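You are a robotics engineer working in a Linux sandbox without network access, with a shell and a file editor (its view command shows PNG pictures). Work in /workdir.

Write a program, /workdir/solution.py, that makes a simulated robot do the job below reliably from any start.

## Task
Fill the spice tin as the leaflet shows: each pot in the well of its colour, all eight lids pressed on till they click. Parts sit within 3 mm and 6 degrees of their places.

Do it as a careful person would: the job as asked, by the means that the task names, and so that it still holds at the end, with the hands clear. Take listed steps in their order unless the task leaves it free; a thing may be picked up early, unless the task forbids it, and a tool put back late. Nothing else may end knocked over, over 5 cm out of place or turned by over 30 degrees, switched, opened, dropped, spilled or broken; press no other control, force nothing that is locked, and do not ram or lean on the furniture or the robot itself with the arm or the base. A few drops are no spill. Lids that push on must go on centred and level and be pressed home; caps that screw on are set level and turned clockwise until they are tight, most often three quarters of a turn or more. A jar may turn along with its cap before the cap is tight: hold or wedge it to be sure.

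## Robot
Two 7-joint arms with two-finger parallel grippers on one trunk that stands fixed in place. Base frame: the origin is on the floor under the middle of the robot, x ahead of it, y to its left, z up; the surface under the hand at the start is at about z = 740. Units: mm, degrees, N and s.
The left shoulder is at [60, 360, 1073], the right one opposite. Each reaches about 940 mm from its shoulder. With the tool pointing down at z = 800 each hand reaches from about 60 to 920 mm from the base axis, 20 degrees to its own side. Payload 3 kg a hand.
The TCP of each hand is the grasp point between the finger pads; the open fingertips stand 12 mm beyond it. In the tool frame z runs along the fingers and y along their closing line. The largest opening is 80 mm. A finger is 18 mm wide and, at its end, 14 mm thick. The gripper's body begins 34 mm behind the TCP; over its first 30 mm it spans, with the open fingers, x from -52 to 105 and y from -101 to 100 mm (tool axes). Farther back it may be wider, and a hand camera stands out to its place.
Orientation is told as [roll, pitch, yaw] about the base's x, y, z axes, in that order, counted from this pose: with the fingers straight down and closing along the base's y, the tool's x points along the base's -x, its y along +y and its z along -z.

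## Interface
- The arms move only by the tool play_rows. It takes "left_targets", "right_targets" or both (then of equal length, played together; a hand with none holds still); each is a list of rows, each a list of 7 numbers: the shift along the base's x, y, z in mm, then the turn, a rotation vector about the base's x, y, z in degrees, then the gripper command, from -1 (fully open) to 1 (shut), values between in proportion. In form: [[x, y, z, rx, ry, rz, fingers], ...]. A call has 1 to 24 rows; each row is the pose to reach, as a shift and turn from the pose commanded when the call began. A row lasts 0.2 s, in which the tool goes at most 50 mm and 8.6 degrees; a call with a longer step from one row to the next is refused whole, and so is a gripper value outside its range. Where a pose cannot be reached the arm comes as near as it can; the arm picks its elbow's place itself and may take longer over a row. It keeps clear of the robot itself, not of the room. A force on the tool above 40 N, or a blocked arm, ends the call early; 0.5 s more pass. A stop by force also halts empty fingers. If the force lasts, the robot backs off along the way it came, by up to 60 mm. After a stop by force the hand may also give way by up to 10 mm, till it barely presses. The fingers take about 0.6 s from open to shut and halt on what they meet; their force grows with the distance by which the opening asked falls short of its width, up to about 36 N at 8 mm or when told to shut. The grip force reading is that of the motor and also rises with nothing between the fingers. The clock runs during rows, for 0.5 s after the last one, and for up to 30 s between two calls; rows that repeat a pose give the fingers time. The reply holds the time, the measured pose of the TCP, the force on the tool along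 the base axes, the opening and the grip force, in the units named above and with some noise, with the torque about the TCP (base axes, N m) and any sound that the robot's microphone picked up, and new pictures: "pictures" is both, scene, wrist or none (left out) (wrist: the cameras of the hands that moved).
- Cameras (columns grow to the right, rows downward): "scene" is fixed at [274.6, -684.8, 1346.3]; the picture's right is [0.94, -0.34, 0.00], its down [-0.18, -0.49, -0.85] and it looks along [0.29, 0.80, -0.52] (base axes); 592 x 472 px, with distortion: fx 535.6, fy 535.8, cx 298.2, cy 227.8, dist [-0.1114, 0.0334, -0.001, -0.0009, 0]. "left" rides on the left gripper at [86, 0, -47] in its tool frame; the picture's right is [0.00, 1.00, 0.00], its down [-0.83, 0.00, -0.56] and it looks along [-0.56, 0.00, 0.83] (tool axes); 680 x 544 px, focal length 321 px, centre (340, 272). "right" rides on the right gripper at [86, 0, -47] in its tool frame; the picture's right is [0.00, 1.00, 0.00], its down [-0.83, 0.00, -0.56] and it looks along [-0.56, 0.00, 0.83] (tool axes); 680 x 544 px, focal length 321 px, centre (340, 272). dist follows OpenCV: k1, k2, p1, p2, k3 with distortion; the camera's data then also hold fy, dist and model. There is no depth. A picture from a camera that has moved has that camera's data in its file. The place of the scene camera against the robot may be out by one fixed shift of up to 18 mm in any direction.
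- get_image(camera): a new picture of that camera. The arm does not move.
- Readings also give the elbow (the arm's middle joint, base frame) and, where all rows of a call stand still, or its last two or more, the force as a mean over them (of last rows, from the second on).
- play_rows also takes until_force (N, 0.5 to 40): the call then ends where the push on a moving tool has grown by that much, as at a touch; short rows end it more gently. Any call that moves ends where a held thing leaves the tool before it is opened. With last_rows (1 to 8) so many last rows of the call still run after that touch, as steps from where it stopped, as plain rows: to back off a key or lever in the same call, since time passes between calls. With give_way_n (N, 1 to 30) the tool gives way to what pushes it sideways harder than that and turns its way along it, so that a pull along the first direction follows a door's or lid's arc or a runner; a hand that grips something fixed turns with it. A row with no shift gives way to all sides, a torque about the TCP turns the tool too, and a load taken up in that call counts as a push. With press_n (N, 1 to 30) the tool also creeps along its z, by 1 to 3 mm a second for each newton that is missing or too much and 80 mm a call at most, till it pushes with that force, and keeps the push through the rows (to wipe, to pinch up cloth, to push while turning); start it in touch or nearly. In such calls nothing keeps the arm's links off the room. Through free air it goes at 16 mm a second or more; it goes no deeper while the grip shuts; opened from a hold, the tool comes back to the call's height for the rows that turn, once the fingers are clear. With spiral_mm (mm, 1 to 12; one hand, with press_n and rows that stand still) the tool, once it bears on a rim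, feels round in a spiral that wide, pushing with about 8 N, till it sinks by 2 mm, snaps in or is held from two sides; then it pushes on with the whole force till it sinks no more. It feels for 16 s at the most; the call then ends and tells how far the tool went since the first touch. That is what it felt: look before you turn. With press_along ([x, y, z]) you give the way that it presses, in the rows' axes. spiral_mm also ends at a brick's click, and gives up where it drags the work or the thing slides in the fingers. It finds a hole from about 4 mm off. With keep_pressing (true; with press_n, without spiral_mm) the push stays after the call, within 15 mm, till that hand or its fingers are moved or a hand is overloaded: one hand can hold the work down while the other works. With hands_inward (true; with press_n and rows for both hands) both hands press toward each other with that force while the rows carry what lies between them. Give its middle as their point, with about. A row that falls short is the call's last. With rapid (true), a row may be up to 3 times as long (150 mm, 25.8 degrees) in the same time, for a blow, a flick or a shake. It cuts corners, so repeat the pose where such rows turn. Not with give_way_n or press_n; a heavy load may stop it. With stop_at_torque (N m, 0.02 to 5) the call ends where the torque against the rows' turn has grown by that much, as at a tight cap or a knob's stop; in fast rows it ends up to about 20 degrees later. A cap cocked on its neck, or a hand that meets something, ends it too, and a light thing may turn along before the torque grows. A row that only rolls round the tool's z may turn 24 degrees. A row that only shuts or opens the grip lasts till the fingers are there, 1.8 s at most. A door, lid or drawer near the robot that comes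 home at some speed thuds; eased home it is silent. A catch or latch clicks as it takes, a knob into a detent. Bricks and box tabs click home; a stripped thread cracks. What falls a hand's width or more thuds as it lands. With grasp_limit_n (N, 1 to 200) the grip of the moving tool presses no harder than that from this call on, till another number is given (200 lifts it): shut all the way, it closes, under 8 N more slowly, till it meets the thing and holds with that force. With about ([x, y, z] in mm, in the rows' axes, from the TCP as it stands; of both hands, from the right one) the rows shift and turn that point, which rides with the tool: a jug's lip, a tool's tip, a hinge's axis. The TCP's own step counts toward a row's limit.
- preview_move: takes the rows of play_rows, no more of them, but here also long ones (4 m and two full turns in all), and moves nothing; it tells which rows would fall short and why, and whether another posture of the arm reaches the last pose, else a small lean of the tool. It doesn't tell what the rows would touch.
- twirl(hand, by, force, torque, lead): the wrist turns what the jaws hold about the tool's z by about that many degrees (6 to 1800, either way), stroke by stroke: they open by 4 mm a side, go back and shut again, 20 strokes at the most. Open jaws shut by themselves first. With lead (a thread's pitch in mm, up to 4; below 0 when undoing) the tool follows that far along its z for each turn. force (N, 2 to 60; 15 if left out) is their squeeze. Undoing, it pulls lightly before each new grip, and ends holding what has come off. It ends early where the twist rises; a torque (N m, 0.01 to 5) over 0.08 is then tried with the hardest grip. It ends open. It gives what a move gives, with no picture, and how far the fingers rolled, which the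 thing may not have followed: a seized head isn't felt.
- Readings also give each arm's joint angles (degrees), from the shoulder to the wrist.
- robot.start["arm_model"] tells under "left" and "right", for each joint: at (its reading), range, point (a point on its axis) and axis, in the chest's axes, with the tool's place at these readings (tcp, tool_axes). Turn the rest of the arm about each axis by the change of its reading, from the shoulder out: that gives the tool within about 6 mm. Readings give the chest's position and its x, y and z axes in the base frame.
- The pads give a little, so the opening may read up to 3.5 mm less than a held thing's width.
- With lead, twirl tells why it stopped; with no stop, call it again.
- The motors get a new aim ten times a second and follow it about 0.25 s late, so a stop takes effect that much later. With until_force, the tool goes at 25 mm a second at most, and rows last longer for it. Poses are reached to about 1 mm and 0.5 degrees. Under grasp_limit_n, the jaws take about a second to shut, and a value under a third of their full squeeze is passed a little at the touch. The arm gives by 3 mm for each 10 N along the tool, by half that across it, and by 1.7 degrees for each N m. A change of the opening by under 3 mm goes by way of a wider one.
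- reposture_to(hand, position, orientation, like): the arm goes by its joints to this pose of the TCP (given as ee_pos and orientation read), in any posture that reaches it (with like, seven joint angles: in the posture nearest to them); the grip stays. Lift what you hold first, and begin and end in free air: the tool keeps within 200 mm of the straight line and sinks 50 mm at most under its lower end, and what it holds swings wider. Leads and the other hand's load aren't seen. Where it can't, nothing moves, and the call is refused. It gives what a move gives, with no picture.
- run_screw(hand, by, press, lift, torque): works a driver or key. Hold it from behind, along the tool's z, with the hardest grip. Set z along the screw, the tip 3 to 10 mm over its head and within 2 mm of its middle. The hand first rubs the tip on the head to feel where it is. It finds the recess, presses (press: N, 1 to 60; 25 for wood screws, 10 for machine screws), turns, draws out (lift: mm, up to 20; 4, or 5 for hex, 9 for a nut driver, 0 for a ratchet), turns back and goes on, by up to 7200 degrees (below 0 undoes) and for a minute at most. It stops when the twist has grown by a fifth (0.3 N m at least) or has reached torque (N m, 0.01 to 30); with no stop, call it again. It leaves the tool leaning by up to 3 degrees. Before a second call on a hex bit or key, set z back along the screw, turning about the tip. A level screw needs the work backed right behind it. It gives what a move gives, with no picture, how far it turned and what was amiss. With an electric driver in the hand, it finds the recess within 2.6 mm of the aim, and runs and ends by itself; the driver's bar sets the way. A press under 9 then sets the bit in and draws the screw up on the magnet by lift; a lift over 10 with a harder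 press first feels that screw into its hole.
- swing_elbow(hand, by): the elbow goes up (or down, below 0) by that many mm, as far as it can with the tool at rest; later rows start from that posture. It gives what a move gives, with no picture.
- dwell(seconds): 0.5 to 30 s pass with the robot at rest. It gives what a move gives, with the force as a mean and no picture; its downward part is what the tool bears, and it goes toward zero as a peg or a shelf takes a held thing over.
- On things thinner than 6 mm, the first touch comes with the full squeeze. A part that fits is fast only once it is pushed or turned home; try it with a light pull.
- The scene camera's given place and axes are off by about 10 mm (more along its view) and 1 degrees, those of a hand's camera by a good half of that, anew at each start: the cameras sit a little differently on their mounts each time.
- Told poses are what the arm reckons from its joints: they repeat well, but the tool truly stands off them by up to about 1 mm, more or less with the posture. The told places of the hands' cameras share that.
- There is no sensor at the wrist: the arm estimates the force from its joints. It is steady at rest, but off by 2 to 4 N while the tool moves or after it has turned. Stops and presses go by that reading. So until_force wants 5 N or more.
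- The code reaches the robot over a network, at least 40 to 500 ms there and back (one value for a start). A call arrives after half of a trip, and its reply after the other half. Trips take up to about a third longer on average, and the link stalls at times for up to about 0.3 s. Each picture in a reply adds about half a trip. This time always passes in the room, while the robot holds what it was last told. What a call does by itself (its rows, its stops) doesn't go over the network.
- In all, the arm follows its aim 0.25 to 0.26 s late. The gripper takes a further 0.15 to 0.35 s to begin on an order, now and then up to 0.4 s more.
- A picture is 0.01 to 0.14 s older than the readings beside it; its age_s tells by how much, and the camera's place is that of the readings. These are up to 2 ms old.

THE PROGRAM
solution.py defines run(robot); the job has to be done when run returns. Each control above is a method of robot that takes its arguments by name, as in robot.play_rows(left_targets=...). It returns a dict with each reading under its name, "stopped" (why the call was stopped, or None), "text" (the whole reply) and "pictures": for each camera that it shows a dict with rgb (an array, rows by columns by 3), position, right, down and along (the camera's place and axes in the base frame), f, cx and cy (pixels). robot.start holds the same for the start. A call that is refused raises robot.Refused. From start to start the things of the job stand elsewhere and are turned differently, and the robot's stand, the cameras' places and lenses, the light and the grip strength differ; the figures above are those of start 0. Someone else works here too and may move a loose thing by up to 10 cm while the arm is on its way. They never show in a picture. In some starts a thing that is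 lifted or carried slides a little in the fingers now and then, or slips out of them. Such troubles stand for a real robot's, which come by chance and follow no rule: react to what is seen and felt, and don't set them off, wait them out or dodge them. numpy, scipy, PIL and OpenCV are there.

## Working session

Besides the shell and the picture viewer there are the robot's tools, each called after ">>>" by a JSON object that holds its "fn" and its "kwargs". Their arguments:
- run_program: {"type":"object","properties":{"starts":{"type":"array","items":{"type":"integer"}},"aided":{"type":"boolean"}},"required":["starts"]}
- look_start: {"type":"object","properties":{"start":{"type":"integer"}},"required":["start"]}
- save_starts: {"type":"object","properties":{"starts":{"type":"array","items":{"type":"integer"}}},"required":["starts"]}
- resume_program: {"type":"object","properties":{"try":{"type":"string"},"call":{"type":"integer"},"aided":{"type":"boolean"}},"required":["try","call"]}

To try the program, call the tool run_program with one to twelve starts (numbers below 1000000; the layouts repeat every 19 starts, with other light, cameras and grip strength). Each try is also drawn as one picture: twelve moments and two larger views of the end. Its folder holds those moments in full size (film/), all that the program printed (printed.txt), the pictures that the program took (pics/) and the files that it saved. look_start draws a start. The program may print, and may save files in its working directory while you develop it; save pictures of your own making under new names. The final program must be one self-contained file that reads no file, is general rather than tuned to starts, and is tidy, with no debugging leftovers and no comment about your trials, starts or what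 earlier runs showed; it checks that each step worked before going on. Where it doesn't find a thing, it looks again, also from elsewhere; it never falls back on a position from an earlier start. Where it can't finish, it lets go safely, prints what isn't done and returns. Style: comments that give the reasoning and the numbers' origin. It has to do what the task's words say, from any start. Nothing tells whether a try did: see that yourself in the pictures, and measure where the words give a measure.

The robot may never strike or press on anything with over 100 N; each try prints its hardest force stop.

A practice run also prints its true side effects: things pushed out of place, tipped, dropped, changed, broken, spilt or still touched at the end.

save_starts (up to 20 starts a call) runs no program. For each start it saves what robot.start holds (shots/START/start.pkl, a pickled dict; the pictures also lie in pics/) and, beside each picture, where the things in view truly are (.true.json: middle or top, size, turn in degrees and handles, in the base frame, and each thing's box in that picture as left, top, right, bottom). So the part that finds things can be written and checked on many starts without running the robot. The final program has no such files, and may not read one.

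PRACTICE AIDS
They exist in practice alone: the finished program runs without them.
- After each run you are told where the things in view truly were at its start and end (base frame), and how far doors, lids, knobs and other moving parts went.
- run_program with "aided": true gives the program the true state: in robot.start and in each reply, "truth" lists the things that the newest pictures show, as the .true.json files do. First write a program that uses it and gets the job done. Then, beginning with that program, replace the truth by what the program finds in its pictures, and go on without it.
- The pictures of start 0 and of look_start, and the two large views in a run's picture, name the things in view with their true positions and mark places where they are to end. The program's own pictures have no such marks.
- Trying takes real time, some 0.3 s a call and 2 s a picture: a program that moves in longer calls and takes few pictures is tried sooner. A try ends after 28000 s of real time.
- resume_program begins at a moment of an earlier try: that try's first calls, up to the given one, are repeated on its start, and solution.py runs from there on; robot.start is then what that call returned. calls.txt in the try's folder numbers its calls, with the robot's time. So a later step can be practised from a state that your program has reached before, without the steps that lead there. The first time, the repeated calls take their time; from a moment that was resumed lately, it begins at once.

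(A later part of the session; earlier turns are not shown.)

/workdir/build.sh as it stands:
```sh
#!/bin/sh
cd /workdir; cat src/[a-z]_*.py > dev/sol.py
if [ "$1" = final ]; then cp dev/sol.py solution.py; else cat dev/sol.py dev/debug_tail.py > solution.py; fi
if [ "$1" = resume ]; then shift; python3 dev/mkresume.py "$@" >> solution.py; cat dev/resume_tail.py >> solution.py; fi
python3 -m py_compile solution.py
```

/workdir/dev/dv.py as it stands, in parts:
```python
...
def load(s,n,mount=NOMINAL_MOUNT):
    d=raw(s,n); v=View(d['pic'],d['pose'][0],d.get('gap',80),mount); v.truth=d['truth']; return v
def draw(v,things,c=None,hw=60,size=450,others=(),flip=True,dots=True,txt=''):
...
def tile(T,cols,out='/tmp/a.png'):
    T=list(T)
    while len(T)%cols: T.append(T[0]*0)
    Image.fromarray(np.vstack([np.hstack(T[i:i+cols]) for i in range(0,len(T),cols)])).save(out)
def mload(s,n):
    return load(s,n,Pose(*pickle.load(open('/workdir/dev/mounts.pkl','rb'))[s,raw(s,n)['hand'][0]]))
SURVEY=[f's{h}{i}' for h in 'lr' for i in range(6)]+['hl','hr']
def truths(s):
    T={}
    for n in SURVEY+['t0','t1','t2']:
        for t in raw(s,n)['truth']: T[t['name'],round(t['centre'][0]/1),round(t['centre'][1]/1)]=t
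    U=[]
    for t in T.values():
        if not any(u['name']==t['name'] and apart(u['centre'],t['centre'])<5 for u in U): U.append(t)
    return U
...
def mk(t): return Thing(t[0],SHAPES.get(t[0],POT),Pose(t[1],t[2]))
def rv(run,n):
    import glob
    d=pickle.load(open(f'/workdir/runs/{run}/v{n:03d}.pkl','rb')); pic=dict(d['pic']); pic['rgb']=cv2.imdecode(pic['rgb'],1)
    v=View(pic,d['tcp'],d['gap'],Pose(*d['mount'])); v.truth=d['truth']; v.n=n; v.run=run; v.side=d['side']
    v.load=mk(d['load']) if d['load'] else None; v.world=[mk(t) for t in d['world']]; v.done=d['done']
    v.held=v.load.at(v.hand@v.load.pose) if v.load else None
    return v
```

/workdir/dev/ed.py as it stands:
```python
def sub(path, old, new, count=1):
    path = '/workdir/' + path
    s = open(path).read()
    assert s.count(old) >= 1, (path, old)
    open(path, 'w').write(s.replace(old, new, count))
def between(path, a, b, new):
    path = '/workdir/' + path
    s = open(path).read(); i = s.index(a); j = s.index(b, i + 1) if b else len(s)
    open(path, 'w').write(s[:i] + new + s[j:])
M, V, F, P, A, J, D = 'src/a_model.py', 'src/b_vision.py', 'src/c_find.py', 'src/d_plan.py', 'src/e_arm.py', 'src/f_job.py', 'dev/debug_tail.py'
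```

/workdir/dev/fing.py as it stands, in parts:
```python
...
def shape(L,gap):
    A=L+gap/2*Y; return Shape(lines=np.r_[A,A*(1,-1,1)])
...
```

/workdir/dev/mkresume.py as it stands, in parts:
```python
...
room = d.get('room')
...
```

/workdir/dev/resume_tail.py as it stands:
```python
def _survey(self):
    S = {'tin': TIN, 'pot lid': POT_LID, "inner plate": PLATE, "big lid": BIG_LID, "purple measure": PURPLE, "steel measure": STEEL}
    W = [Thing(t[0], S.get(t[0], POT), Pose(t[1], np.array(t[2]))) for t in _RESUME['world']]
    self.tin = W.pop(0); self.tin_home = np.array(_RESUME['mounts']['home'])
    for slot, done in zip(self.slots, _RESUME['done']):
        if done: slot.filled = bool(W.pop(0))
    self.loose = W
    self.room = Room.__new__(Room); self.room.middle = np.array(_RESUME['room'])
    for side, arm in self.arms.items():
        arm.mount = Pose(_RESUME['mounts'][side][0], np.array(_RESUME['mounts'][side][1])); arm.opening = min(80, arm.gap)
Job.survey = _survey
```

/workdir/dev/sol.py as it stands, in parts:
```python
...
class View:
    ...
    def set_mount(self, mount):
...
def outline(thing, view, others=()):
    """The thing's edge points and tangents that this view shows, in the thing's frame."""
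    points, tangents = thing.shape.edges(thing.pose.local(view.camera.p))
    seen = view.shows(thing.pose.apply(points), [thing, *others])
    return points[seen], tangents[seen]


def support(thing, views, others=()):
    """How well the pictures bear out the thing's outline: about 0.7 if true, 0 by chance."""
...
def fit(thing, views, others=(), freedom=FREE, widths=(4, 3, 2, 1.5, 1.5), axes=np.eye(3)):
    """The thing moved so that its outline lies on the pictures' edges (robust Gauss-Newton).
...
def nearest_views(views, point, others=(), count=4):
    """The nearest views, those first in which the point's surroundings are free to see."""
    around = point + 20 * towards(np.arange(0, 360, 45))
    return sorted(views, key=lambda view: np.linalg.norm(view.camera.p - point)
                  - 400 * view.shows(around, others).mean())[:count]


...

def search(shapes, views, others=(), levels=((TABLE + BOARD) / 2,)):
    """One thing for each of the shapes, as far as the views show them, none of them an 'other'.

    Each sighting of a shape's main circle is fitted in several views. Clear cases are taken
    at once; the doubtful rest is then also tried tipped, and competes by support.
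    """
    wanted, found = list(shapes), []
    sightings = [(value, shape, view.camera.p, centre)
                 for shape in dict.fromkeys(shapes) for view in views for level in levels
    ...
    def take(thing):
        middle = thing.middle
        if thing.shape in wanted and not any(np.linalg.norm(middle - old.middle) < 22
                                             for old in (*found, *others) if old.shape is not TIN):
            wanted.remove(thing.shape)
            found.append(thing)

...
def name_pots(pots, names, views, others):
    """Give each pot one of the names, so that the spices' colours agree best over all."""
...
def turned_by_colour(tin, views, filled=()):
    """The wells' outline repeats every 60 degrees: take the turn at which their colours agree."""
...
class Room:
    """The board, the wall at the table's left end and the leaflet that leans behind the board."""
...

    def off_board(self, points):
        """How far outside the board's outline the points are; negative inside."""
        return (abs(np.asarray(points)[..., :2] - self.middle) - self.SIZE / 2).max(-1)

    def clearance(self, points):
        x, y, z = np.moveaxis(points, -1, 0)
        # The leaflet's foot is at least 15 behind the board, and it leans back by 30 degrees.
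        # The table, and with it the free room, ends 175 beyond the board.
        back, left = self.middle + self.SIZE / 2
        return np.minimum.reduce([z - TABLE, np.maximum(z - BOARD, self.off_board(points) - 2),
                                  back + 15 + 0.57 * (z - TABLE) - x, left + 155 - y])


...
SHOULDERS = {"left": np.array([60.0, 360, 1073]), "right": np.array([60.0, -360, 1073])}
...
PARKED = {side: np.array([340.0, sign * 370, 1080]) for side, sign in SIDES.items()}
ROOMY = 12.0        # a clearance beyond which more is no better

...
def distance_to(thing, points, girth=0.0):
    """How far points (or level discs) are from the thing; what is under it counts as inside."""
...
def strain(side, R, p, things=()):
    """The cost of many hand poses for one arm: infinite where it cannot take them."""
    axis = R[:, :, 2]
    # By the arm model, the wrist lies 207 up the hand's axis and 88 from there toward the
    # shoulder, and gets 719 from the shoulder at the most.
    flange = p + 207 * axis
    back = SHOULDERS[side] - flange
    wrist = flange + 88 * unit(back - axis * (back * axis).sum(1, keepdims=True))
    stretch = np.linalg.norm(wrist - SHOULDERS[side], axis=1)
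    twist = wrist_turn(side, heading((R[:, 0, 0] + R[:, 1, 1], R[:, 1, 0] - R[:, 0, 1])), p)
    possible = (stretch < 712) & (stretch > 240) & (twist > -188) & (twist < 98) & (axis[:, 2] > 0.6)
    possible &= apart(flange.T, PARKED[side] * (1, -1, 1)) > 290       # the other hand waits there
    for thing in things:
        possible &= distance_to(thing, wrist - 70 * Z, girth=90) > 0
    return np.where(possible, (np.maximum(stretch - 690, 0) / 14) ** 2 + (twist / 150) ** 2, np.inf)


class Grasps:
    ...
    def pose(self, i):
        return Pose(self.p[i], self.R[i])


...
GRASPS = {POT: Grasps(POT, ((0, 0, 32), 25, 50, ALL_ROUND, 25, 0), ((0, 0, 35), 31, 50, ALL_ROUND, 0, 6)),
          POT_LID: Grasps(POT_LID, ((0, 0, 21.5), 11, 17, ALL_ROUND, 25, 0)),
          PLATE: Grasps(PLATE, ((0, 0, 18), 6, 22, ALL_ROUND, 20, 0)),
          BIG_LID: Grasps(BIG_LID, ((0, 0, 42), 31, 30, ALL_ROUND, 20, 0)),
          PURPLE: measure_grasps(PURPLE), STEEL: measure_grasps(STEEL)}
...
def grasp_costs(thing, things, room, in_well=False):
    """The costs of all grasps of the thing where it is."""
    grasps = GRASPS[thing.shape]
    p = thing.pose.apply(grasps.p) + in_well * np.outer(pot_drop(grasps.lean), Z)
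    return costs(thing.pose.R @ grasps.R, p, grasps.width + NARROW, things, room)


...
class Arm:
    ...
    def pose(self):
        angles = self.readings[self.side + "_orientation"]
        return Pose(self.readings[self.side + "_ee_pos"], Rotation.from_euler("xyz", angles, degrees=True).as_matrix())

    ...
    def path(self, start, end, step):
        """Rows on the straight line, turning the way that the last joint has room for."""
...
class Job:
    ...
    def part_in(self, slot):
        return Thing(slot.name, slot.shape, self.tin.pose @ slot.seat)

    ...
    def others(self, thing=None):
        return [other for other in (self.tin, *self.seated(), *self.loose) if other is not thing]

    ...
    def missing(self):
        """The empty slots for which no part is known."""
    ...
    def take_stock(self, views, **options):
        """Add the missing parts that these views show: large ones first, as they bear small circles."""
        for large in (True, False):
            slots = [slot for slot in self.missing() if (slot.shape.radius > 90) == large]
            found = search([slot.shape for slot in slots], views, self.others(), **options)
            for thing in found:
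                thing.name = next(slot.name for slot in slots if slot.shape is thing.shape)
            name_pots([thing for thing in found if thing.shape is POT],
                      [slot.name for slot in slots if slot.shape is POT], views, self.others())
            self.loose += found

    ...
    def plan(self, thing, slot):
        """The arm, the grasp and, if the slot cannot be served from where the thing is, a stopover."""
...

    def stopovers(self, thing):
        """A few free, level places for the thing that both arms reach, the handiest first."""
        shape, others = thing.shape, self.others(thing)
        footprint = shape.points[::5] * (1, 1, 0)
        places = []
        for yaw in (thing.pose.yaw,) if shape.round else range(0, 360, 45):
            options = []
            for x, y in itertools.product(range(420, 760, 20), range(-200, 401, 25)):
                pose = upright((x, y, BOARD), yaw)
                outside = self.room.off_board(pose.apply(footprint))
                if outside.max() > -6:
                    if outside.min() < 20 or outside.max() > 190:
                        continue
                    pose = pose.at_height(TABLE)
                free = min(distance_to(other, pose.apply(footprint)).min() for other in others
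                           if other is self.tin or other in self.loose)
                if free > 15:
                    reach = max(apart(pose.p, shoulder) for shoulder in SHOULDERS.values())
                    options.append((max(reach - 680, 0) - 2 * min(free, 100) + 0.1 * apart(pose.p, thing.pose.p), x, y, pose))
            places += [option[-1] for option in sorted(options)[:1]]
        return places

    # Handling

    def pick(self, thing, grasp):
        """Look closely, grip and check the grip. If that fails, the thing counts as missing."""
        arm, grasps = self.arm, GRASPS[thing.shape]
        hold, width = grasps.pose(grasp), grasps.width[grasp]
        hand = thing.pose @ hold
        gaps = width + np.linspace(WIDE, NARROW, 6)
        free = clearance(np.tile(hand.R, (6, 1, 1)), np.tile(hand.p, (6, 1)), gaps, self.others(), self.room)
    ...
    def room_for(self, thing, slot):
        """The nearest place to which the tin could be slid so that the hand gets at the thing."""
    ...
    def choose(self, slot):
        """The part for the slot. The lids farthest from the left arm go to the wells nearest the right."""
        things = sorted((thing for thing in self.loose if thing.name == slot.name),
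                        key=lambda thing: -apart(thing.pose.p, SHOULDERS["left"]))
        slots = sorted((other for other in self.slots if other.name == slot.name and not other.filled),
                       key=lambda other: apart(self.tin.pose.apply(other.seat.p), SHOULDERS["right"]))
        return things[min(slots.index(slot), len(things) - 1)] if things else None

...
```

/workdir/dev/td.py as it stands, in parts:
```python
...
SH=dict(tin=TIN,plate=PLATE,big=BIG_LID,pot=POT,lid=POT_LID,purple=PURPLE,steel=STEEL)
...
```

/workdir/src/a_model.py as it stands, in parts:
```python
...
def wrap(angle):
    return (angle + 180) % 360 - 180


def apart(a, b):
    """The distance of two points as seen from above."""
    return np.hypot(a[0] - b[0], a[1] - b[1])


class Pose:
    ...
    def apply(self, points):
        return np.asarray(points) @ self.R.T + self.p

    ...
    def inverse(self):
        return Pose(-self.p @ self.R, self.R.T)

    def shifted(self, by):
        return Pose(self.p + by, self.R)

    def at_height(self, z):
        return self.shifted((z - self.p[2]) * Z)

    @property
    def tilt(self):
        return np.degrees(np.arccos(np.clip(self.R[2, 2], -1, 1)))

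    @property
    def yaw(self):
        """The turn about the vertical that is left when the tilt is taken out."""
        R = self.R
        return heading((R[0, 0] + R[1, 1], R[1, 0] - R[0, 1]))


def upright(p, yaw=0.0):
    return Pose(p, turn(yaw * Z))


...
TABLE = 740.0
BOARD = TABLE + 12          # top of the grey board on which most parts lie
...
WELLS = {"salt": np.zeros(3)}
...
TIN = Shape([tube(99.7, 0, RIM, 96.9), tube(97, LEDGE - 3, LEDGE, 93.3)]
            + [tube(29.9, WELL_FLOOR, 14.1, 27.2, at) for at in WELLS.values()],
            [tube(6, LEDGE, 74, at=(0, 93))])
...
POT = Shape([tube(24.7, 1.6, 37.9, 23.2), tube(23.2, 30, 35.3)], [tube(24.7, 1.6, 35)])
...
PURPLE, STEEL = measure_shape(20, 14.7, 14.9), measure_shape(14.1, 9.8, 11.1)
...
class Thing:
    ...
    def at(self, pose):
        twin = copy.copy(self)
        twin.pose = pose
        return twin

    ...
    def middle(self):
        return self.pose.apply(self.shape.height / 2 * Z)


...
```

```bash
cd /workdir/dev && cat >> dv.py <<'EOF'
def job_at(run,n):
    """A Job with the recorded state of that picture, without a robot."""
    class R: start={}
    d=pickle.load(open(f'/workdir/runs/{run}/v{n:03d}.pkl','rb')); j=Job(R); W=[mk(t) for t in d['world']]
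    j.tin=W.pop(0)
    for slot,done in zip(j.slots,d['done']):
        if done: slot.filled=bool(W.pop(0))
    j.loose=W; j.room=Room.__new__(Room); j.room.middle=d['room']; return j
EOF
cat > /tmp/t.py <<'EOF'
import sys; sys.path.insert(0,'/workdir/dev')
from dv import *
for n in range(35,45):
    j=job_at('016_start48',n)
    if sum(s.filled for s in j.slots)==2: break
th=next(t for t in j.loose if t.name=='curry leaf'); slot=next(s for s in j.slots if s.name=='curry leaf')
for s in j.pots:
    if s.name in('salt','mustard','turmeric'): s.filled=True
o=j.others(th); print(j.room.middle, j.tin.pose.p)
here=grasp_costs(th,o,j.room); there=grasp_costs(th.at(j.tin.pose@slot.seat),o,j.room,True)
print({k:v.min() for k,v in here.items()},{k:v.min() for k,v in there.items()})
for p in j.stopovers(th):
    b=grasp_costs(th.at(p),o,j.room); print(p.p,{k:v.min() for k,v in b.items()})
EOF
python3 /tmp/t.py
cat > /tmp/t2.py <<'EOF'
import sys; sys.path.insert(0,'/workdir/dev')
from dv import *
run='016_start52'
vs=[rv(run,n) for n in range(1,23)]
m={v.side:v.camera for v in vs}
mounts={v.side:v.hand.inverse()@v.camera for v in vs}
for v in vs: v.set_mount(mounts[v.side])
j=job_at(run,23)
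T=[]
for th in (Thing('',POT,Pose((538.8,651.5,740))),Thing('',POT,Pose((893.2,298.5,761.8)))):
    near=nearest_views(vs,th.middle,[j.tin])
    print([(v.n,round(support(th,[v]),2)) for v in near], support(th,near))
    T+=[draw(v,[th],th.middle,70,300,txt=str(v.n),dots=False) for v in near]
tile(T,4)
EOF
python3 /tmp/t2.py
```

```text
[755.5 229. ] [785.42 230.13 752.28]
{'left': np.float64(inf), 'right': np.float64(0.6667521770952105)} {'left': np.float64(2.449163856642919), 'right': np.float64(inf)}
[ 440. -200.  740.] {'left': np.float64(inf), 'right': np.float64(0.6667260906257981)}
[(18, np.float64(0.55)), (17, np.float64(0.54)), (16, np.float64(0.58)), (13, np.float64(0.59))] 0.643386736261083
[(12, np.float64(0.36)), (15, np.float64(0.37)), (14, np.float64(0.36)), (13, np.float64(0.36))] 0.4133286361178275
```

View /tmp/a.png

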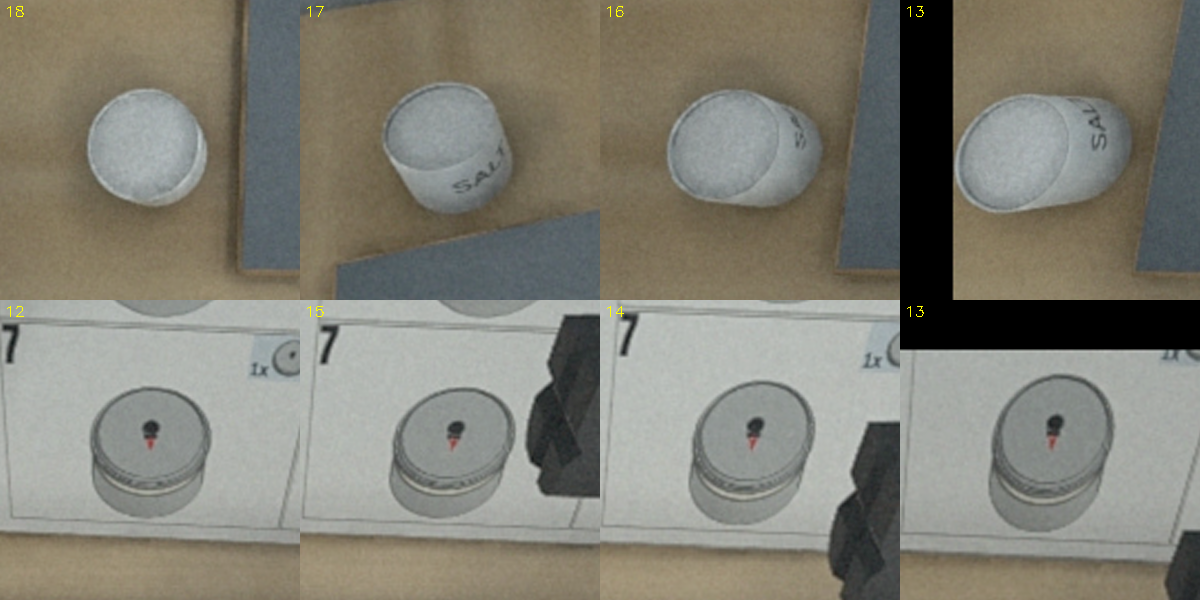

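```bash
cd /workdir && cat > /tmp/e.py <<'EOF'
import sys; sys.path.insert(0,'dev')
from ed import *
sub(F, 'def search(shapes, views, others=(), levels=((TABLE + BOARD) / 2,)):', 'def search(shapes, views, others=(), farthest=np.inf, levels=((TABLE + BOARD) / 2,)):')
sub(F, '''        middle = thing.middle
        if thing.shape in wanted and not any(np.linalg.norm(middle - old.middle) < 22
                                             for old in (*found, *others) if old.shape is not TIN):
''', '''        taken = any(np.linalg.norm(thing.middle - old.middle) < 22 for old in (*found, *others) if old.shape is not TIN)
        if thing.shape in wanted and thing.middle[0] < farthest and not taken:
''')
sub(J, '''        """Add the missing parts that these views show: large ones first, as they bear small circles."""
        for large in (True, False):
            slots = [slot for slot in self.missing() if (slot.shape.radius > 90) == large]
            found = search([slot.shape for slot in slots], views, self.others(), **options)''', '''        """Add the missing parts that these views show: large ones first, as they bear small circles."""
        leaflet = self.room.far_corner[0] + 12                  # its drawings can pass for parts
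        for large in (True, False):
            slots = [slot for slot in self.missing() if slot.shape.large == large]
            found = search([slot.shape for slot in slots], views, self.others(), leaflet, **options)''')
sub(F, '''    def off_board(self, points):''', '''    @property
    def far_corner(self):
        return self.middle + self.SIZE / 2

    def off_board(self, points):''')
sub(F, 'back, left = self.middle + self.SIZE / 2', 'back, left = self.far_corner')
between(J, '    def stopovers(', '    # Handling', '''    def stopovers(self, thing):
        """A few free, level places for the thing that both arms reach, the handiest first."""
        footprint = thing.shape.points[::5] * (1, 1, 0)
        others = [other for other in (self.tin, *self.loose) if other is not thing]
        yaws = (thing.pose.yaw,) if thing.shape.round else range(0, 360, 45)
        options = []
        for x, y, yaw in itertools.product(range(420, 760, 20), range(-200, 401, 25), yaws):
            pose = upright((x, y, BOARD), yaw)
            outside = self.room.off_board(pose.apply(footprint))
            if outside.max() > -6:                              # not wholly on the board
                if outside.min() < 20 or outside.max() > 190:   # across its edge, or the table's
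                    continue
                pose = pose.at_height(TABLE)
            free = min(distance_to(other, pose.apply(footprint)).min() for other in others)
            if free > 15 and min(apart(pose.p, parked) for parked in PARKED.values()) > HANDS_APART + 10:
                reach = max(apart(pose.p, shoulder) for shoulder in SHOULDERS.values())
                options.append((max(reach - 680, 0) - 2 * min(free, 100) + 0.1 * apart(pose.p, thing.pose.p), pose))
        places = []
        for _, pose in sorted(options, key=lambda option: option[0]):
            if all(apart(pose.p, old.p) > 100 or abs(wrap(pose.yaw - old.yaw)) > 1 for old in places):
                places.append(pose)
        return places[:10]

''')
sub(P, 'ROOMY = 12.0 ', "HANDS_APART = 290.0     # nearer to the parked hand than this, the robot holds the other one back\nROOMY = 12.0 ")
sub(P, "> 290       # the other hand waits there", "> HANDS_APART")
sub(P, "ROOMY = 12.0        #", "ROOMY = 12.0            #")
EOF
python3 /tmp/e.py && ./build.sh && cd dev && cat > tp.py <<'EOF'
import time
from dv import *
from td import SH
NAME=dict(tin='tin',plate='inner plate',big='big lid',lid='pot lid',purple='purple measure',steel='steel measure',pot='')
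def world(s):
    vs=[mload(s,n) for n in SURVEY]; F=[Thing(NAME[n],SH[n],Pose(p,R)) for n,p,R,q in pickle.load(open(f'/workdir/dev/found{s}.pkl','rb'))]; tr=truths(s)
    F[0]=tin=turned_by_colour(F[0],nearest_views(vs,F[0].middle)); room=Room(vs[-2:],tin)
    pots=[f for f in F if f.shape is POT]; name_pots(pots,list(WELLS),vs,F)
    for t in tr:
        if t['name'].endswith(' pot'): assert min(pots,key=lambda f:apart(f.pose.p,t['centre'])).name==t['name'][:-4]
        if 'tin' in t['name']: assert abs(wrap(t['yaw']-tin.pose.yaw))<1.5
    if s==29: F.append(Thing('steel measure',STEEL,upright((913,239,752),87)))
    class R: start={}
    j=Job(R); j.tin=F[0]; j.loose=F[1:]; j.room=room
    return j
def order(j):
    ff=lambda slots: sorted(slots,key=lambda slot:-j.part_in(slot).pose.p[0])
    return (j.pots[0],*ff(j.pots[1:]),*ff(j.lids),j.plate,*j.measures,j.big_lid)
def one(s):
    j=world(s); o=f'{s} back {j.room.far_corner[0]:.0f} max x {max(t.middle[0] for t in j.loose):.0f} '; t0=time.time()
    for slot in order(j):
        for k in range(4):
            th=j.choose(slot); c,side,i,stop=j.plan(th,slot); G=GRASPS[th.shape]
            if c>18 and slot in j.measures:
                by=j.room_for(th,slot); o+=f'| {slot.label} {c:.0f} slide {by} '
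                if by is not None: j.tin.pose=j.tin.pose.shifted(by); continue
            if c>9 or stop: o+=f'| {slot.label} {c:.0f}{side[0]}{G.lean[i]}w{G.width[i]:.0f} '+(f'via {stop.p} ' if stop else '')
            if stop: th.pose=stop; continue
            break
        j.loose.remove(th); slot.filled=True
    return o+f'{time.time()-t0:.0f}s'
if __name__=='__main__':
    from multiprocessing import Pool
    for o in Pool(2).imap(one,[int(a) for a in sys.argv[1:]] or range(19,38)): print(o,flush=True)
EOF
time python3 tp.py
```

```text
19 back 873 max x 793 | purple measure 16l-30w40 via [480. -75. 740.] | steel measure 14l-25w28 via [420.  75. 740.] 25s
20 back 822 max x 716 | purple measure 12r-10w40 via [440.  50. 740.] | steel measure 12l-10w28 via [440.  75. 740.] 30s
21 back 824 max x 717 | purple measure 12r15w40 via [440. -75. 740.] | steel measure 15l-25w28 via [440.  75. 740.] | steel measure 9l0w10 via [420. -25. 740.] 35s
22 back 822 max x 764 | purple measure 12r-10w40 via [440.   0. 740.] | steel measure 9l-20w10 23s
23 back 822 max x 733 | purple measure 12r15w40 via [440.  50. 740.] | steel measure 14l-20w28 via [440.  75. 740.] 29s
24 back 822 max x 786 | purple measure 12r-10w40 via [440.   0. 740.] 24s
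25 back 873 max x 819 | chilli pot's lid 9l10w17 | purple measure 8r-5w10 via [480.  25. 740.] | steel measure 10l0w28 via [420.  75. 740.] 26s
26 back 822 max x 786 | purple measure 12r15w40 via [440.  25. 740.] 22s
27 back 872 max x 791 | purple measure 11r0w40 via [480.  25. 740.] 23s
28 back 873 max x 848 | purple measure 12r-10w40 via [480.   0. 740.] | steel measure 14l-25w28 via [420.  75. 740.] 27s
29 back 922 max x 913 | curry leaf pot 8r0w50 via [640.   0. 752.] | purple measure 16l-30w40 via [540.  75. 740.] | steel measure inf slide [-95.   0.   0.] | steel measure 18 slide None | steel measure 18l35w28 via [540. -50. 740.] 49s
30 back 923 max x 819 | curry leaf pot 8r-5w50 via [620. 200. 752.] | purple measure 16r-30w40 via [ 540. -100.  740.] | steel measure 9l0w10 via [480. 100. 740.] | big lid 8r0w30 via [ 700. -175.  752.] 27s
31 back 822 max x 743 17s
32 back 922 max x 889 | purple measure inf slide [-95.   0.   0.] 58s
33 back 823 max x 714 | curry leaf pot 8r0w50 via [620. -50. 752.] | purple measure 11r-5w40 via [520.   0. 752.] | steel measure 11l10w28 via [420.  75. 740.] 35s
34 back 822 max x 776 | purple measure 8r0w10 via [440. -50. 740.] | steel measure 17l35w28 via [520. -75. 752.] 33s
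35 back 872 max x 768 | curry leaf pot 8r0w50 via [420. -50. 740.] | purple measure 12r15w40 via [480. -75. 740.] 25s
36 back 822 max x 759 | purple measure 8l0w10 via [440.  75. 740.] 22s
37 back 928 max x 858 | curry leaf pot 8r0w50 via [440.  50. 740.] | purple measure inf slide [-60.62  35.     0.  ] | purple measure 8r0w10 via [540. -75. 740.] | steel measure 11l5w28 via [540.   0. 740.] 47s
real	5m13.851s
user	9m14.111s
sys	0m46.868s
```

>>> {"fn": "run_program", "kwargs": {"starts": [48,52], "aided": true}}

```text
start 48: the program ran to its end; ended at 1293 s after 586 calls; force stops 0; side effects: none; picture: runs/017_start48/film.png
truly, at the start (base frame, mm): round spice tin middle [785.0, 230.0, 790.0], turned -90.0 degrees; salt pot middle [645.0, 516.0, 771.0], turned -135.0 degrees; chilli pot middle [548.0, -36.0, 759.0], turned -166.0 degrees; turmeric pot middle [527.0, 416.0, 759.0], turned -76.0 degrees; mustard pot middle [524.0, 257.0, 759.0], turned 56.0 degrees; curry leaf pot middle [740.0, -247.0, 759.0], turned 71.0 degrees; dal pot middle [574.0, 709.0, 759.0], turned 177.0 degrees; cumin pot middle [668.0, -98.0, 771.0], turned -159.0 degrees; small steel measure middle [915.0, 276.0, 757.0], turned 87.0 degrees; purple measure middle [829.0, 78.0, 759.0], turned 0.0 degrees; notched inner plate middle [805.0, 625.0, 762.0], turned -5.0 degrees; pot lid middle [540.0, 525.0, 752.0], turned -25.0 degrees; pot lid middle [614.0, 368.0, 764.0], turned -143.0 degrees; pot lid middle [628.0, 213.0, 764.0], turned 158.0 degrees; pot lid middle [541.0, 40.0, 752.0], turned 89.0 degrees; pot lid middle [536.0, 151.0, 752.0], turned 95.0 degrees
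truly, at the end (base frame, mm): round spice tin middle [783.0, 230.0, 790.0], turned -89.0 degrees; small steel measure middle [915.0, 276.0, 757.0], turned 87.0 degrees; big round lid middle [783.0, 230.0, 842.0], turned -56.0 degrees
turmeric pot: it slipped out of the fingers
cumin pot's lid: it did not go home
steel measure: something is in the hand's way
big lid: it slipped out of the fingers
The tin is filled and shut.

start 52: the program ran to its end; ended at 1132 s after 517 calls; force stops 0; side effects: none; picture: runs/017_start52/film.png
truly, at the start (base frame, mm): round spice tin middle [685.0, 180.0, 790.0], turned -90.0 degrees; salt pot middle [539.0, 651.0, 759.0], turned 38.0 degrees; chilli pot middle [537.0, 32.0, 771.0], turned -149.0 degrees; turmeric pot middle [438.0, 493.0, 759.0], turned -137.0 degrees; mustard pot middle [612.0, 331.0, 771.0], turned -71.0 degrees; curry leaf pot middle [544.0, -295.0, 759.0], turned 25.0 degrees; dal pot middle [426.0, 378.0, 759.0], turned -96.0 degrees; cumin pot middle [422.0, 111.0, 759.0], turned -3.0 degrees; small steel measure middle [741.0, 352.0, 757.0], turned -3.0 degrees; purple measure middle [694.0, 31.0, 759.0], turned 14.0 degrees; notched inner plate middle [714.0, 533.0, 762.0], turned -3.0 degrees; pot lid middle [424.0, 582.0, 752.0], turned -45.0 degrees; pot lid middle [459.0, 268.0, 758.0], turned -72.0 degrees; pot lid middle [508.0, 151.0, 764.0], turned 114.0 degrees; pot lid middle [505.0, 359.0, 764.0], turned -41.0 degrees; pot lid middle [419.0, 15.0, 752.0], turned -70.0 degrees
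truly, at the end (base frame, mm): round spice tin middle [686.0, 181.0, 790.0], turned -90.0 degrees; small steel measure middle [644.0, 179.0, 822.0], turned -89.0 degrees; purple measure middle [728.0, 183.0, 824.0], turned -89.0 degrees; notched inner plate middle [686.0, 181.0, 824.0], turned -90.0 degrees; big round lid middle [686.0, 181.0, 842.0], turned 116.0 degrees
curry leaf pot: it slipped out of the fingers
inner plate: it is not where it was
The tin is filled and shut.
```

```bash
cd /workdir && grep STOCK runs/017_start48/log.txt | cut -c1-260; awk '/PLAN steel/{f=1} f' runs/017_start48/log.txt | cut -c1-230 | head -70
```

```text
[95] STOCK 1 22 {} missing [] []
[243] STOCK 39 41 {} missing [] []
[243] STOCK 39 41 {'levels': array([770., 794., 818., 842.])} missing [] []
[1231] STOCK 153 158 {} missing [] []
[1231] STOCK 153 158 {'levels': array([770., 794., 818., 842.])} missing [] []
[998] PLAN steel measure [912.5 238.4 752. ] y86.7 t0.0 cost inf left lean -45 w 28.2 
[998] PLAN steel measure [912.5 238.4 752. ] y86.7 t0.0 cost inf left lean -45 w 28.2 
[998] PLAN steel measure [912.5 238.4 752. ] y86.7 t0.0 cost inf left lean -45 w 28.2 
[998] PLAN steel measure [912.5 238.4 752. ] y86.7 t0.0 cost inf left lean -45 w 28.2 
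[998] PLAN steel measure [912.5 238.4 752. ] y86.7 t0.0 cost inf left lean -45 w 28.2 
[998] PLAN steel measure [912.5 238.4 752. ] y86.7 t0.0 cost inf left lean -45 w 28.2 
[998] PLAN steel measure [912.5 238.4 752. ] y86.7 t0.0 cost inf left lean -45 w 28.2 
[998] PLAN steel measure [912.5 238.4 752. ] y86.7 t0.0 cost inf left lean -45 w 28.2 
[998] PLAN steel measure [912.5 238.4 752. ] y86.7 t0.0 cost inf left lean -45 w 28.2 
[998] PLAN steel measure [912.5 238.4 752. ] y86.7 t0.0 cost inf left lean -45 w 28.2 
[998] PLAN steel measure [912.5 238.4 752. ] y86.7 t0.0 cost inf left lean -45 w 28.2 
[998] PLAN steel measure [912.5 238.4 752. ] y86.7 t0.0 cost 18.2 left lean 35 w 28.2 via [540. -50. 740.] y-135.0 t0.0
[998] PLAN steel measure [912.5 238.4 752. ] y86.7 t0.0 cost inf left lean -45 w 28.2 
[998] PLAN steel measure [912.5 238.4 752. ] y86.7 t0.0 cost 18.2 left lean 35 w 28.2 via [540.  25. 740.] y180.0 t0.0
[998] PLAN steel measure [912.5 238.4 752. ] y86.7 t0.0 cost inf left lean -45 w 28.2 
[998] PLAN steel measure [912.5 238.4 752. ] y86.7 t0.0 cost inf left lean -45 w 28.2 
[998] SLIDE [-95.   0.   0.]
[1019]   tin [132] True 0.72 [785.5 229.9 752.1] y-90.9 t0.0 err [ 0.5 -0.1  0.1] tilt 0.0/0 dyaw -0.9
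[1043]   tin [133, 134] True 0.74 [691.4 230.3 751.6] y-90.2 t0.0 err [-0.6 -0.7 -0.4] tilt 0.0/0 dyaw -1.2
[1043] PLAN steel measure [912.5 238.4 752. ] y86.7 t0.0 cost 18.2 left lean 35 w 28.2 via [540. -50. 740.] y-135.0 t0.0
[1059]   recheck [135] None 0.77 [913.1 238.9 752. ] y86.5 t0.0 err [ 0.4 -0.1  0.4] tilt 0.0/0 dyaw -0.5
[1063]   recheck [136] None 0.78 [913.3 238.6 752. ] y86.8 t0.0 err [ 0.3 -0.4  0.4] tilt 0.0/0 dyaw -0.2
[1063]   recheck [136, 135] None 0.82 [913.2 238.7 752. ] y86.8 t0.0 err [ 0.3 -0.3  0.4] tilt 0.0/0 dyaw -0.2
[1067]     play l {'until_force': 8} left [-1.7  1.9 -5. ] F [-0.5, 0.0, 1.1] gap 45.9 ['the left forearm leant on something, up to 14 N']
[1067] !! SETBACK in pick something is in the hand's way
[1067] !! RECOVER steel measure [908.2 234.  777.5] y-157.2 t35.4 45.9 []
[1069]     play l {} left [-0.3  0.2 -0.3] F [0.8, 1.1, 1.3] gap 45.9 ['the left forearm leant on something, up to 14 N']
[1080]   tin [137, 138] True 0.75 [691.6 230.4 751.4] y-90.2 t0.0 err [-0.4 -0.6 -0.6] tilt 0.0/0 dyaw -1.2
[1080]   tin [137, 138] True 0.75 [691.6 230.3 751.4] y-90.2 t0.0 err [-0.4 -0.7 -0.6] tilt 0.0/0 dyaw -1.2
[1080]   sits steel measure [137, 138] [-0.9  0.1  0. ] tilt 0.0 [0.43] err -
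[1080] !! FIND [] (array([908.2, 234. , 777.5]),)
[1080] SLIDE [94.  -0.6 -0. ]
[1090]   tin [139] True 0.64 [691.7 230.6 751.5] y-90.2 t0.0 err [-0.3 -0.4 -0.5] tilt 0.0/0 dyaw -1.2
[1113]   tin [140, 141] True 0.75 [784.3 229.6 752. ] y-89.5 t0.0 err [ 1.3 -0.4  0. ] tilt 0.0/0 dyaw -0.5
[1113] PLAN big lid [818.1 -82.3 752. ] y-0.0 t0.0 cost 6.7 right lean -10 w 30.0 via [700. -75. 752.] y-0.0 t0.0
[1127]   recheck [142] None 0.78 [818.5 -81.8 752. ] y0.0 t0.0 err -
[1131]   recheck [143] None 0.70 [818.7 -81.9 752. ] y0.0 t0.0 err -
[1131]   recheck [143, 142] None 0.78 [818.7 -81.8 752. ] y0.0 t0.0 err -
[1137]   picked [ -7.4  -0.3 -44. ] [10.   0.1] 29.1 [19 64  0 59  0 45  0]
[1140]   load 144 0.50 0.64 0.64 [ -7.   -0.1 -44.1] axis [10.   0.1] gap 29.1 err -
[1153] PLAN big lid [700. -75. 752.] y-0.0 t0.0 cost 1.3 left lean 0 w 30.0 
[1169]   tin [145, 146] True 0.75 [784.2 229.6 751.5] y-89.5 t0.0 err [ 1.2 -0.4 -0.5] tilt 0.0/0 dyaw -0.5
[1175]   recheck [147] None 0.82 [700.2 -75.4 752. ] y-0.0 t0.0 err -
[1180]   recheck [148] None 0.71 [700.7 -75.5 752. ] y-0.0 t0.0 err -
[1180]   recheck [148, 147] None 0.77 [700.5 -75.5 752. ] y-0.0 t0.0 err -
[1186]   picked [  0.2  -0.1 -42.9] [ 0.  -0.3] 28.8 [30 63  6 59 -6 57  0]
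[1189] !! SETBACK in play it slipped out of the fingers
[1189] !! RECOVER big lid [742.5  79.4 903.5] y-22.6 t0.5 0.0 ['stopped in row 12 (left hand): the held thing left the tool; the commanded pose is now the measured one']
[1201]   tin [149, 150] True 0.31 [783.2 230.3 751.5] y-89.5 t0.0 err [ 0.2  0.3 -0.5] tilt 0.0/0 dyaw -0.5
[1201]   sits big lid [149, 150] None
[1201] !! FIND ['big lid'] (array([742.5,  79.4, 903.5]),)
[1231] STOCK 153 158 {} missing [] []
[1231] STOCK 153 158 {'levels': array([770., 794., 818., 842.])} missing [] []
[1231] PLAN big lid [714.9  -9.1 752. ] y-0.0 t0.0 cost 1.3 left lean 0 w 30.0 
[1241]   tin [159, 160] True 0.75 [784.  229.6 752.2] y-89.6 t0.0 err [ 1.  -0.4  0.2] tilt 0.0/0 dyaw -0.6
[1247]   recheck [161] None 0.80 [715.2  -9.4 752. ] y0.0 t0.0 err -
[1251]   recheck [162] None 0.72 [715.2  -9.3 752. ] y0.0 t0.0 err -
[1251]   recheck [162, 161] None 0.80 [715.2  -9.3 752. ] y-0.0 t0.0 err -
[1257]   picked [  0.2   0.1 -42.6] [-0.2  0.1] 28.5 [25 57  5 70 -6 52  4]
[1262]   load 163 0.70 0.72 0.72 [  0.2  -0.  -42. ] axis [-0.2  0.1] gap 28.5 err -
[1267]   load 164 0.69 0.70 0.70 [  0.2  -0.  -42.1] axis [-0.2  0.1] gap 28.5 err -
[1277]     play l {'until_force': 23} left [  0.6  -0.4 -18.8] F [-3.7, 0.3, -0.4] gap 28.5 ['heard: snap', 'stopped in row 15 (left hand): the force on the tool changed by as much as was asked; the commanded pose now l']
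[1282]   tin [165] False 0.00 [784.  229.6 752.2] y-89.6 t0.0 err [ 1.  -0.4  0.2] tilt 0.0/0 dyaw -0.6
[1282]   sits big lid [165] [-0.6  0.6  0. ] tilt 0.0 [0.72, 0.76] err -
[1292] END [] cpu 141 pics 165
```

```bash
cd /workdir && awk '/PLAN cumin pot.s lid/{f=1} f' runs/017_start48/log.txt | cut -c1-250 | head -50
```

```text
[737] PLAN cumin pot's lid [ 639.9 -265.7  740. ] y0.0 t0.0 cost 7.8 left lean -25 w 17.0 
[746]   recheck [100] None 0.71 [ 640.9 -266.4  740. ] y0.0 t0.0 err -
[751]   recheck [101] None 0.65 [ 641.2 -267.1  740. ] y0.0 t0.0 err -
[751]   recheck [101, 100] None 0.71 [ 640.9 -266.6  740. ] y0.0 t0.0 err -
[757]   picked [ -8.9  -0.2 -23.7] [24.   0.2] 15.5 [ 42  75   9  50 -13  29   4]
[764]   load 102 0.45 0.45 0.45 [ -8.8  -0.1 -23.6] axis [24.   0.2] gap 15.5 err -
[764]   tin [102] True 0.67 [785.9 229.1 752.7] y-90.3 t0.0 err [ 0.9 -0.9  0.7] tilt 0.0/0 dyaw -0.3
[768]   load 103 0.24 0.34 0.40 [-11.2  -0.4 -20.5] axis [28.5  0.2] gap 15.5 err -
[768]   tin [103] True 0.60 [785.8 229.1 752.4] y-90.5 t0.0 err [ 0.8 -0.9  0.4] tilt 0.0/0 dyaw -0.5
[771]   load 104 0.26 0.56 0.56 [ -9.    0.  -23.4] axis [24.   0.2] gap 15.5 err -
[771]   tin [104] True 0.66 [785.4 228.9 752.3] y-90.3 t0.0 err [ 0.4 -1.1  0.3] tilt 0.0/0 dyaw -0.3
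[774]   load 105 0.44 0.45 0.45 [ -9.   -0.  -23.4] axis [24.   0.2] gap 15.5 err -
[774]   tin [105] True 0.67 [785.6 229.  752.4] y-90.3 t0.0 err [ 0.6 -1.   0.4] tilt 0.0/0 dyaw -0.3
[778]   load 106 0.27 0.29 0.42 [-13.9   0.4 -22.3] axis [34.1  0. ] gap 15.5 err -
[778]   tin [106] True 0.58 [785.9 229.2 752.4] y-90.3 t0.0 err [ 0.9 -0.8  0.4] tilt 0.0/0 dyaw -0.3
[778] !! RECOVER cumin pot's lid [728.4 196.9 838. ] y29.5 t24.5 15.5 []
[784]   load 107 0.15 0.32 0.46 [ -8.9   0.  -23.5] axis [23.9  0.2] gap 15.5 err -
[807]   tin [108, 109] True 0.75 [785.7 229.7 752.4] y-90.2 t0.0 err [ 0.7 -0.3  0.4] tilt 0.0/0 dyaw -0.2
[807] !! FIND [] (array([728.4, 196.9, 838. ]),)
[807] PLAN cumin pot's lid [640.  50. 752.] y76.9 t0.0 cost 2.3 left lean 0 w 17.0 
[814]   recheck [110] None 0.65 [639.4  49.9 752. ] y76.9 t0.0 err -
[818]   recheck [111] None 0.62 [639.3  50.2 752. ] y76.9 t0.0 err -
[818]   recheck [111, 110] None 0.68 [639.3  50.1 752. ] y76.9 t0.0 err -
[824]   picked [ -0.9   0.5 -23.4] [ 0.1 -0.4] 15.5 [ 11  45  17  99 -20  37  13]
[828]   load 112 0.61 0.62 0.62 [ -0.9   0.3 -23.1] axis [ 0.1 -0.5] gap 15.5 err -
[828]   tin [112] True 0.72 [785.6 229.6 752.3] y-90.2 t0.0 err [ 0.6 -0.4  0.3] tilt 0.0/0 dyaw -0.2
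[832]   load 113 0.53 0.53 0.53 [ -0.9   0.3 -23.2] axis [ 0.1 -0.6] gap 15.5 err -
[832]   tin [113] True 0.70 [785.7 229.3 752.7] y-90.1 t0.0 err [ 0.7 -0.7  0.7] tilt 0.0/0 dyaw -0.1
[840]     play l {'until_force': 14} left [ -0.8  -0.2 -10.7] F [0.0, -0.5, -0.4] gap 15.5 ['heard: snap', 'stopped in row 12 (left hand): the force on the tool changed by as much as was asked; the commanded pose now l']
[846]   tin [114] True 0.72 [785.5 229.2 752.4] y-90.2 t0.0 err [ 0.5 -0.8  0.4] tilt 0.0/0 dyaw -0.2
[846]   sits cumin pot's lid [114] [-0.5 -0.6  0. ] tilt 0.0 [0.6, 0.6] err -
[846] PLAN inner plate [805.4 624.5 752. ] y-4.9 t0.0 cost 3.1 left lean -5 w 22.0 
[856]   tin [115, 116] True 0.76 [785.7 229.6 752.1] y-90.2 t0.0 err [ 0.7 -0.4  0.1] tilt 0.0/0 dyaw -0.2
[863]   recheck [117] None 0.73 [805.  625.2 752. ] y-4.9 t0.0 err [-0.   0.2  0.3] tilt 0.0/0 dyaw 0.1
[867]   recheck [118] None 0.70 [805.5 624.7 752. ] y-5.0 t0.0 err [ 0.5 -0.3  0.3] tilt 0.0/0 dyaw 0.0
[867]   recheck [118, 117] None 0.70 [805.3 624.9 752. ] y-4.9 t0.0 err [ 0.3 -0.1  0.3] tilt 0.0/0 dyaw 0.1
[873]   picked [ -1.4  -0.1 -18.3] [5.1 0.2] 20.8 [-19  67   0  57  -2  50  17]
[879]   load 119 0.61 0.65 0.65 [ -1.4   0.  -18.4] axis [5.1 0.3] gap 20.8 err [ 0.9 -0.2  0.3] tilt 0.2/0 dyaw -0.2
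[885]   load 120 0.61 0.64 0.64 [ -1.4   0.1 -18.3] axis [5.1 0.3] gap 20.8 err [ 0.2  0.3 -0.8] tilt 0.4/0 dyaw -0.2
[906]   tin [121, 122] True 0.81 [785.3 229.6 752.5] y-90.2 t0.0 err [ 0.3 -0.4  0.5] tilt 0.0/0 dyaw -0.2
[906]   sits inner plate [121, 122] [-0.   0.1  0. ] tilt 0.0 [0.77, 0.78] err [ 0.3 -0.3  0.8] tilt 0.0/0 dyaw 0.2
[906] PLAN purple measure [795.1  78.  752. ] y-0.8 t0.0 cost 15.7 left lean -30 w 40.0 via [540.  75. 740.] y-90.0 t0.0
[920]   recheck [123] None 0.76 [795.8  77.7 752. ] y-0.1 t0.0 err [ 0.8 -0.4  0.4] tilt 0.0/0 dyaw -0.1
[924]   recheck [124] None 0.71 [796.6  79.9 752. ] y-1.4 t0.0 err [1.6 1.1 0.4] tilt 0.0/0 dyaw -1.4
[924]   recheck [124, 123] None 0.73 [796.2  79.  752. ] y-1.2 t0.0 err [1.2 0.3 0.4] tilt 0.0/0 dyaw -1.2
[930]   picked [ -7.7  -0.2 -18.7] [28.8  0.3] 38.8 [ 31  65  -9  63 -28  46  94]
[936]   load 125 0.47 0.44 0.45 [ -7.3   0.4 -18. ] axis [28.8  0.4] gap 38.8 err [-1.7 -0.2 -0.1] tilt 0.2/0 dyaw -4.6
[950] PLAN purple measure [540.  75. 740.] y-90.0 t0.0 cost 3.4 left lean 0 w 10.0 
[957]   recheck [126] None 0.54 [540.1  75.3 740. ] y-89.4 t0.0 err [-1.6  0.3  0.4] tilt 0.0/0 dyaw -3.4
[961]   recheck [127] None 0.51 [540.4  74.7 740. ] y-90.1 t0.0 err [-1.7 -0.3  0.4] tilt 0.0/0 dyaw -4.1
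```

```bash
cd /workdir/dev && cat > /tmp/t.py <<'EOF'
import sys; sys.path.insert(0,'/workdir/dev')
from dv import *
run='017_start48'
v0=rv(run,103); T=[]
for n in (102,103,106):
    v=rv(run,n); h=v0.load.at(v.hand@v0.load.pose)
    print(n,support(h,[v]),len(outline(h,v)[0]), support(fit(h,[v],(),(1,1,1,1,1,1),(3,2,2)),[v]))
    T+=[draw(v,[h],h.middle,50,400,txt=str(n),dots=False)]
for n in (102,103,106):
    v=rv(run,n); h=v0.load.at(v.hand@v0.load.pose)
    T+=[draw(v,[h],h.middle,50,400,txt=str(n))]
tile(T,3)
EOF
python3 /tmp/t.py; ls ../runs/017_start48/film; python3 - <<'EOF'
import pickle,glob
f=glob.glob('/workdir/shots/*/start.pkl')[0]; d=pickle.load(open(f,'rb'))
for s in('left','right'):
    m=d['arm_model'][s]; print(s, m if not isinstance(m,dict) else {k:v for k,v in m.items()})
EOF
```

```text
102 0.4467635645472039 109 0.4443557828528437
103 0.19453513903033115 109 0.23992091374285246
106 0.26447452959798623 109 0.2670849615675485
00_0s.png
01_40s.png
02_77s.png
03_154s.png
04_219s.png
05_308s.png
06_430s.png
07_591s.png
08_771s.png
09_955s.png
10_1127s.png
11_1293s.png
left {'at': [0.99, -10.35, 0.9, 136.87, 0.2, 53.52, 1.7], 'range': [[-164.0, 164.0], [-99.0, 99.0], [-164.0, 164.0], [6.0, 174.0], [-164.0, 164.0], [-33.0, 179.0], [-209.0, 119.0]], 'point': [[60.0, 360.0, 0.0], [60.0, 360.0, 0.0], [3.2, 361.0, 310.9], [84.3, 358.3, 325.7], [441.9, 347.0, 163.5], [441.9, 347.0, 163.5], [529.8, 344.3, 56.4]], 'axis': [[0.0, 0.0, -1.0], [0.0173, 0.9999, 0.0], [0.1797, -0.0031, -0.9837], [0.0327, 0.9995, 0.0028], [-0.8033, 0.0246, 0.595], [0.0306, 0.9995, 0.0], [0.0005, 0.0, 1.0]], 'slides': [False, False, False, False, False, False, False], 'tcp': [529.7, 344.3, -43.6], 'tool_axes': [[-1.0, 0.0008, 0.0005], [0.0008, 1.0, 0.0], [-0.0005, 0.0, -1.0]]}
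right {'at': [16.81, -11.66, 6.04, 127.39, 1.35, 64.17, 22.24], 'range': [[-164.0, 164.0], [-99.0, 99.0], [-164.0, 164.0], [6.0, 174.0], [-164.0, 164.0], [-33.0, 179.0], [-209.0, 119.0]], 'point': [[60.0, -360.0, 0.0], [60.0, -360.0, 0.0], [-1.1, -378.5, 309.5], [73.3, -346.9, 326.1], [426.0, -201.3, 233.3], [426.0, -201.3, 233.3], [507.6, -168.1, 126.3]], 'axis': [[0.0, 0.0, 1.0], [-0.2892, 0.9573, 0.0], [-0.1934, -0.0584, 0.9794], [-0.3863, 0.9221, -0.0213], [0.834, 0.3393, -0.435], [-0.3769, 0.9263, 0.0], [0.0006, 0.0002, -1.0]], 'slides': [False, False, False, False, False, False, False], 'tcp': [507.7, -168.1, 26.3], 'tool_axes': [[-1.0, 0.0017, -0.0006], [0.0017, 1.0, 0.0002], [0.0006, 0.0002, -1.0]]}
```

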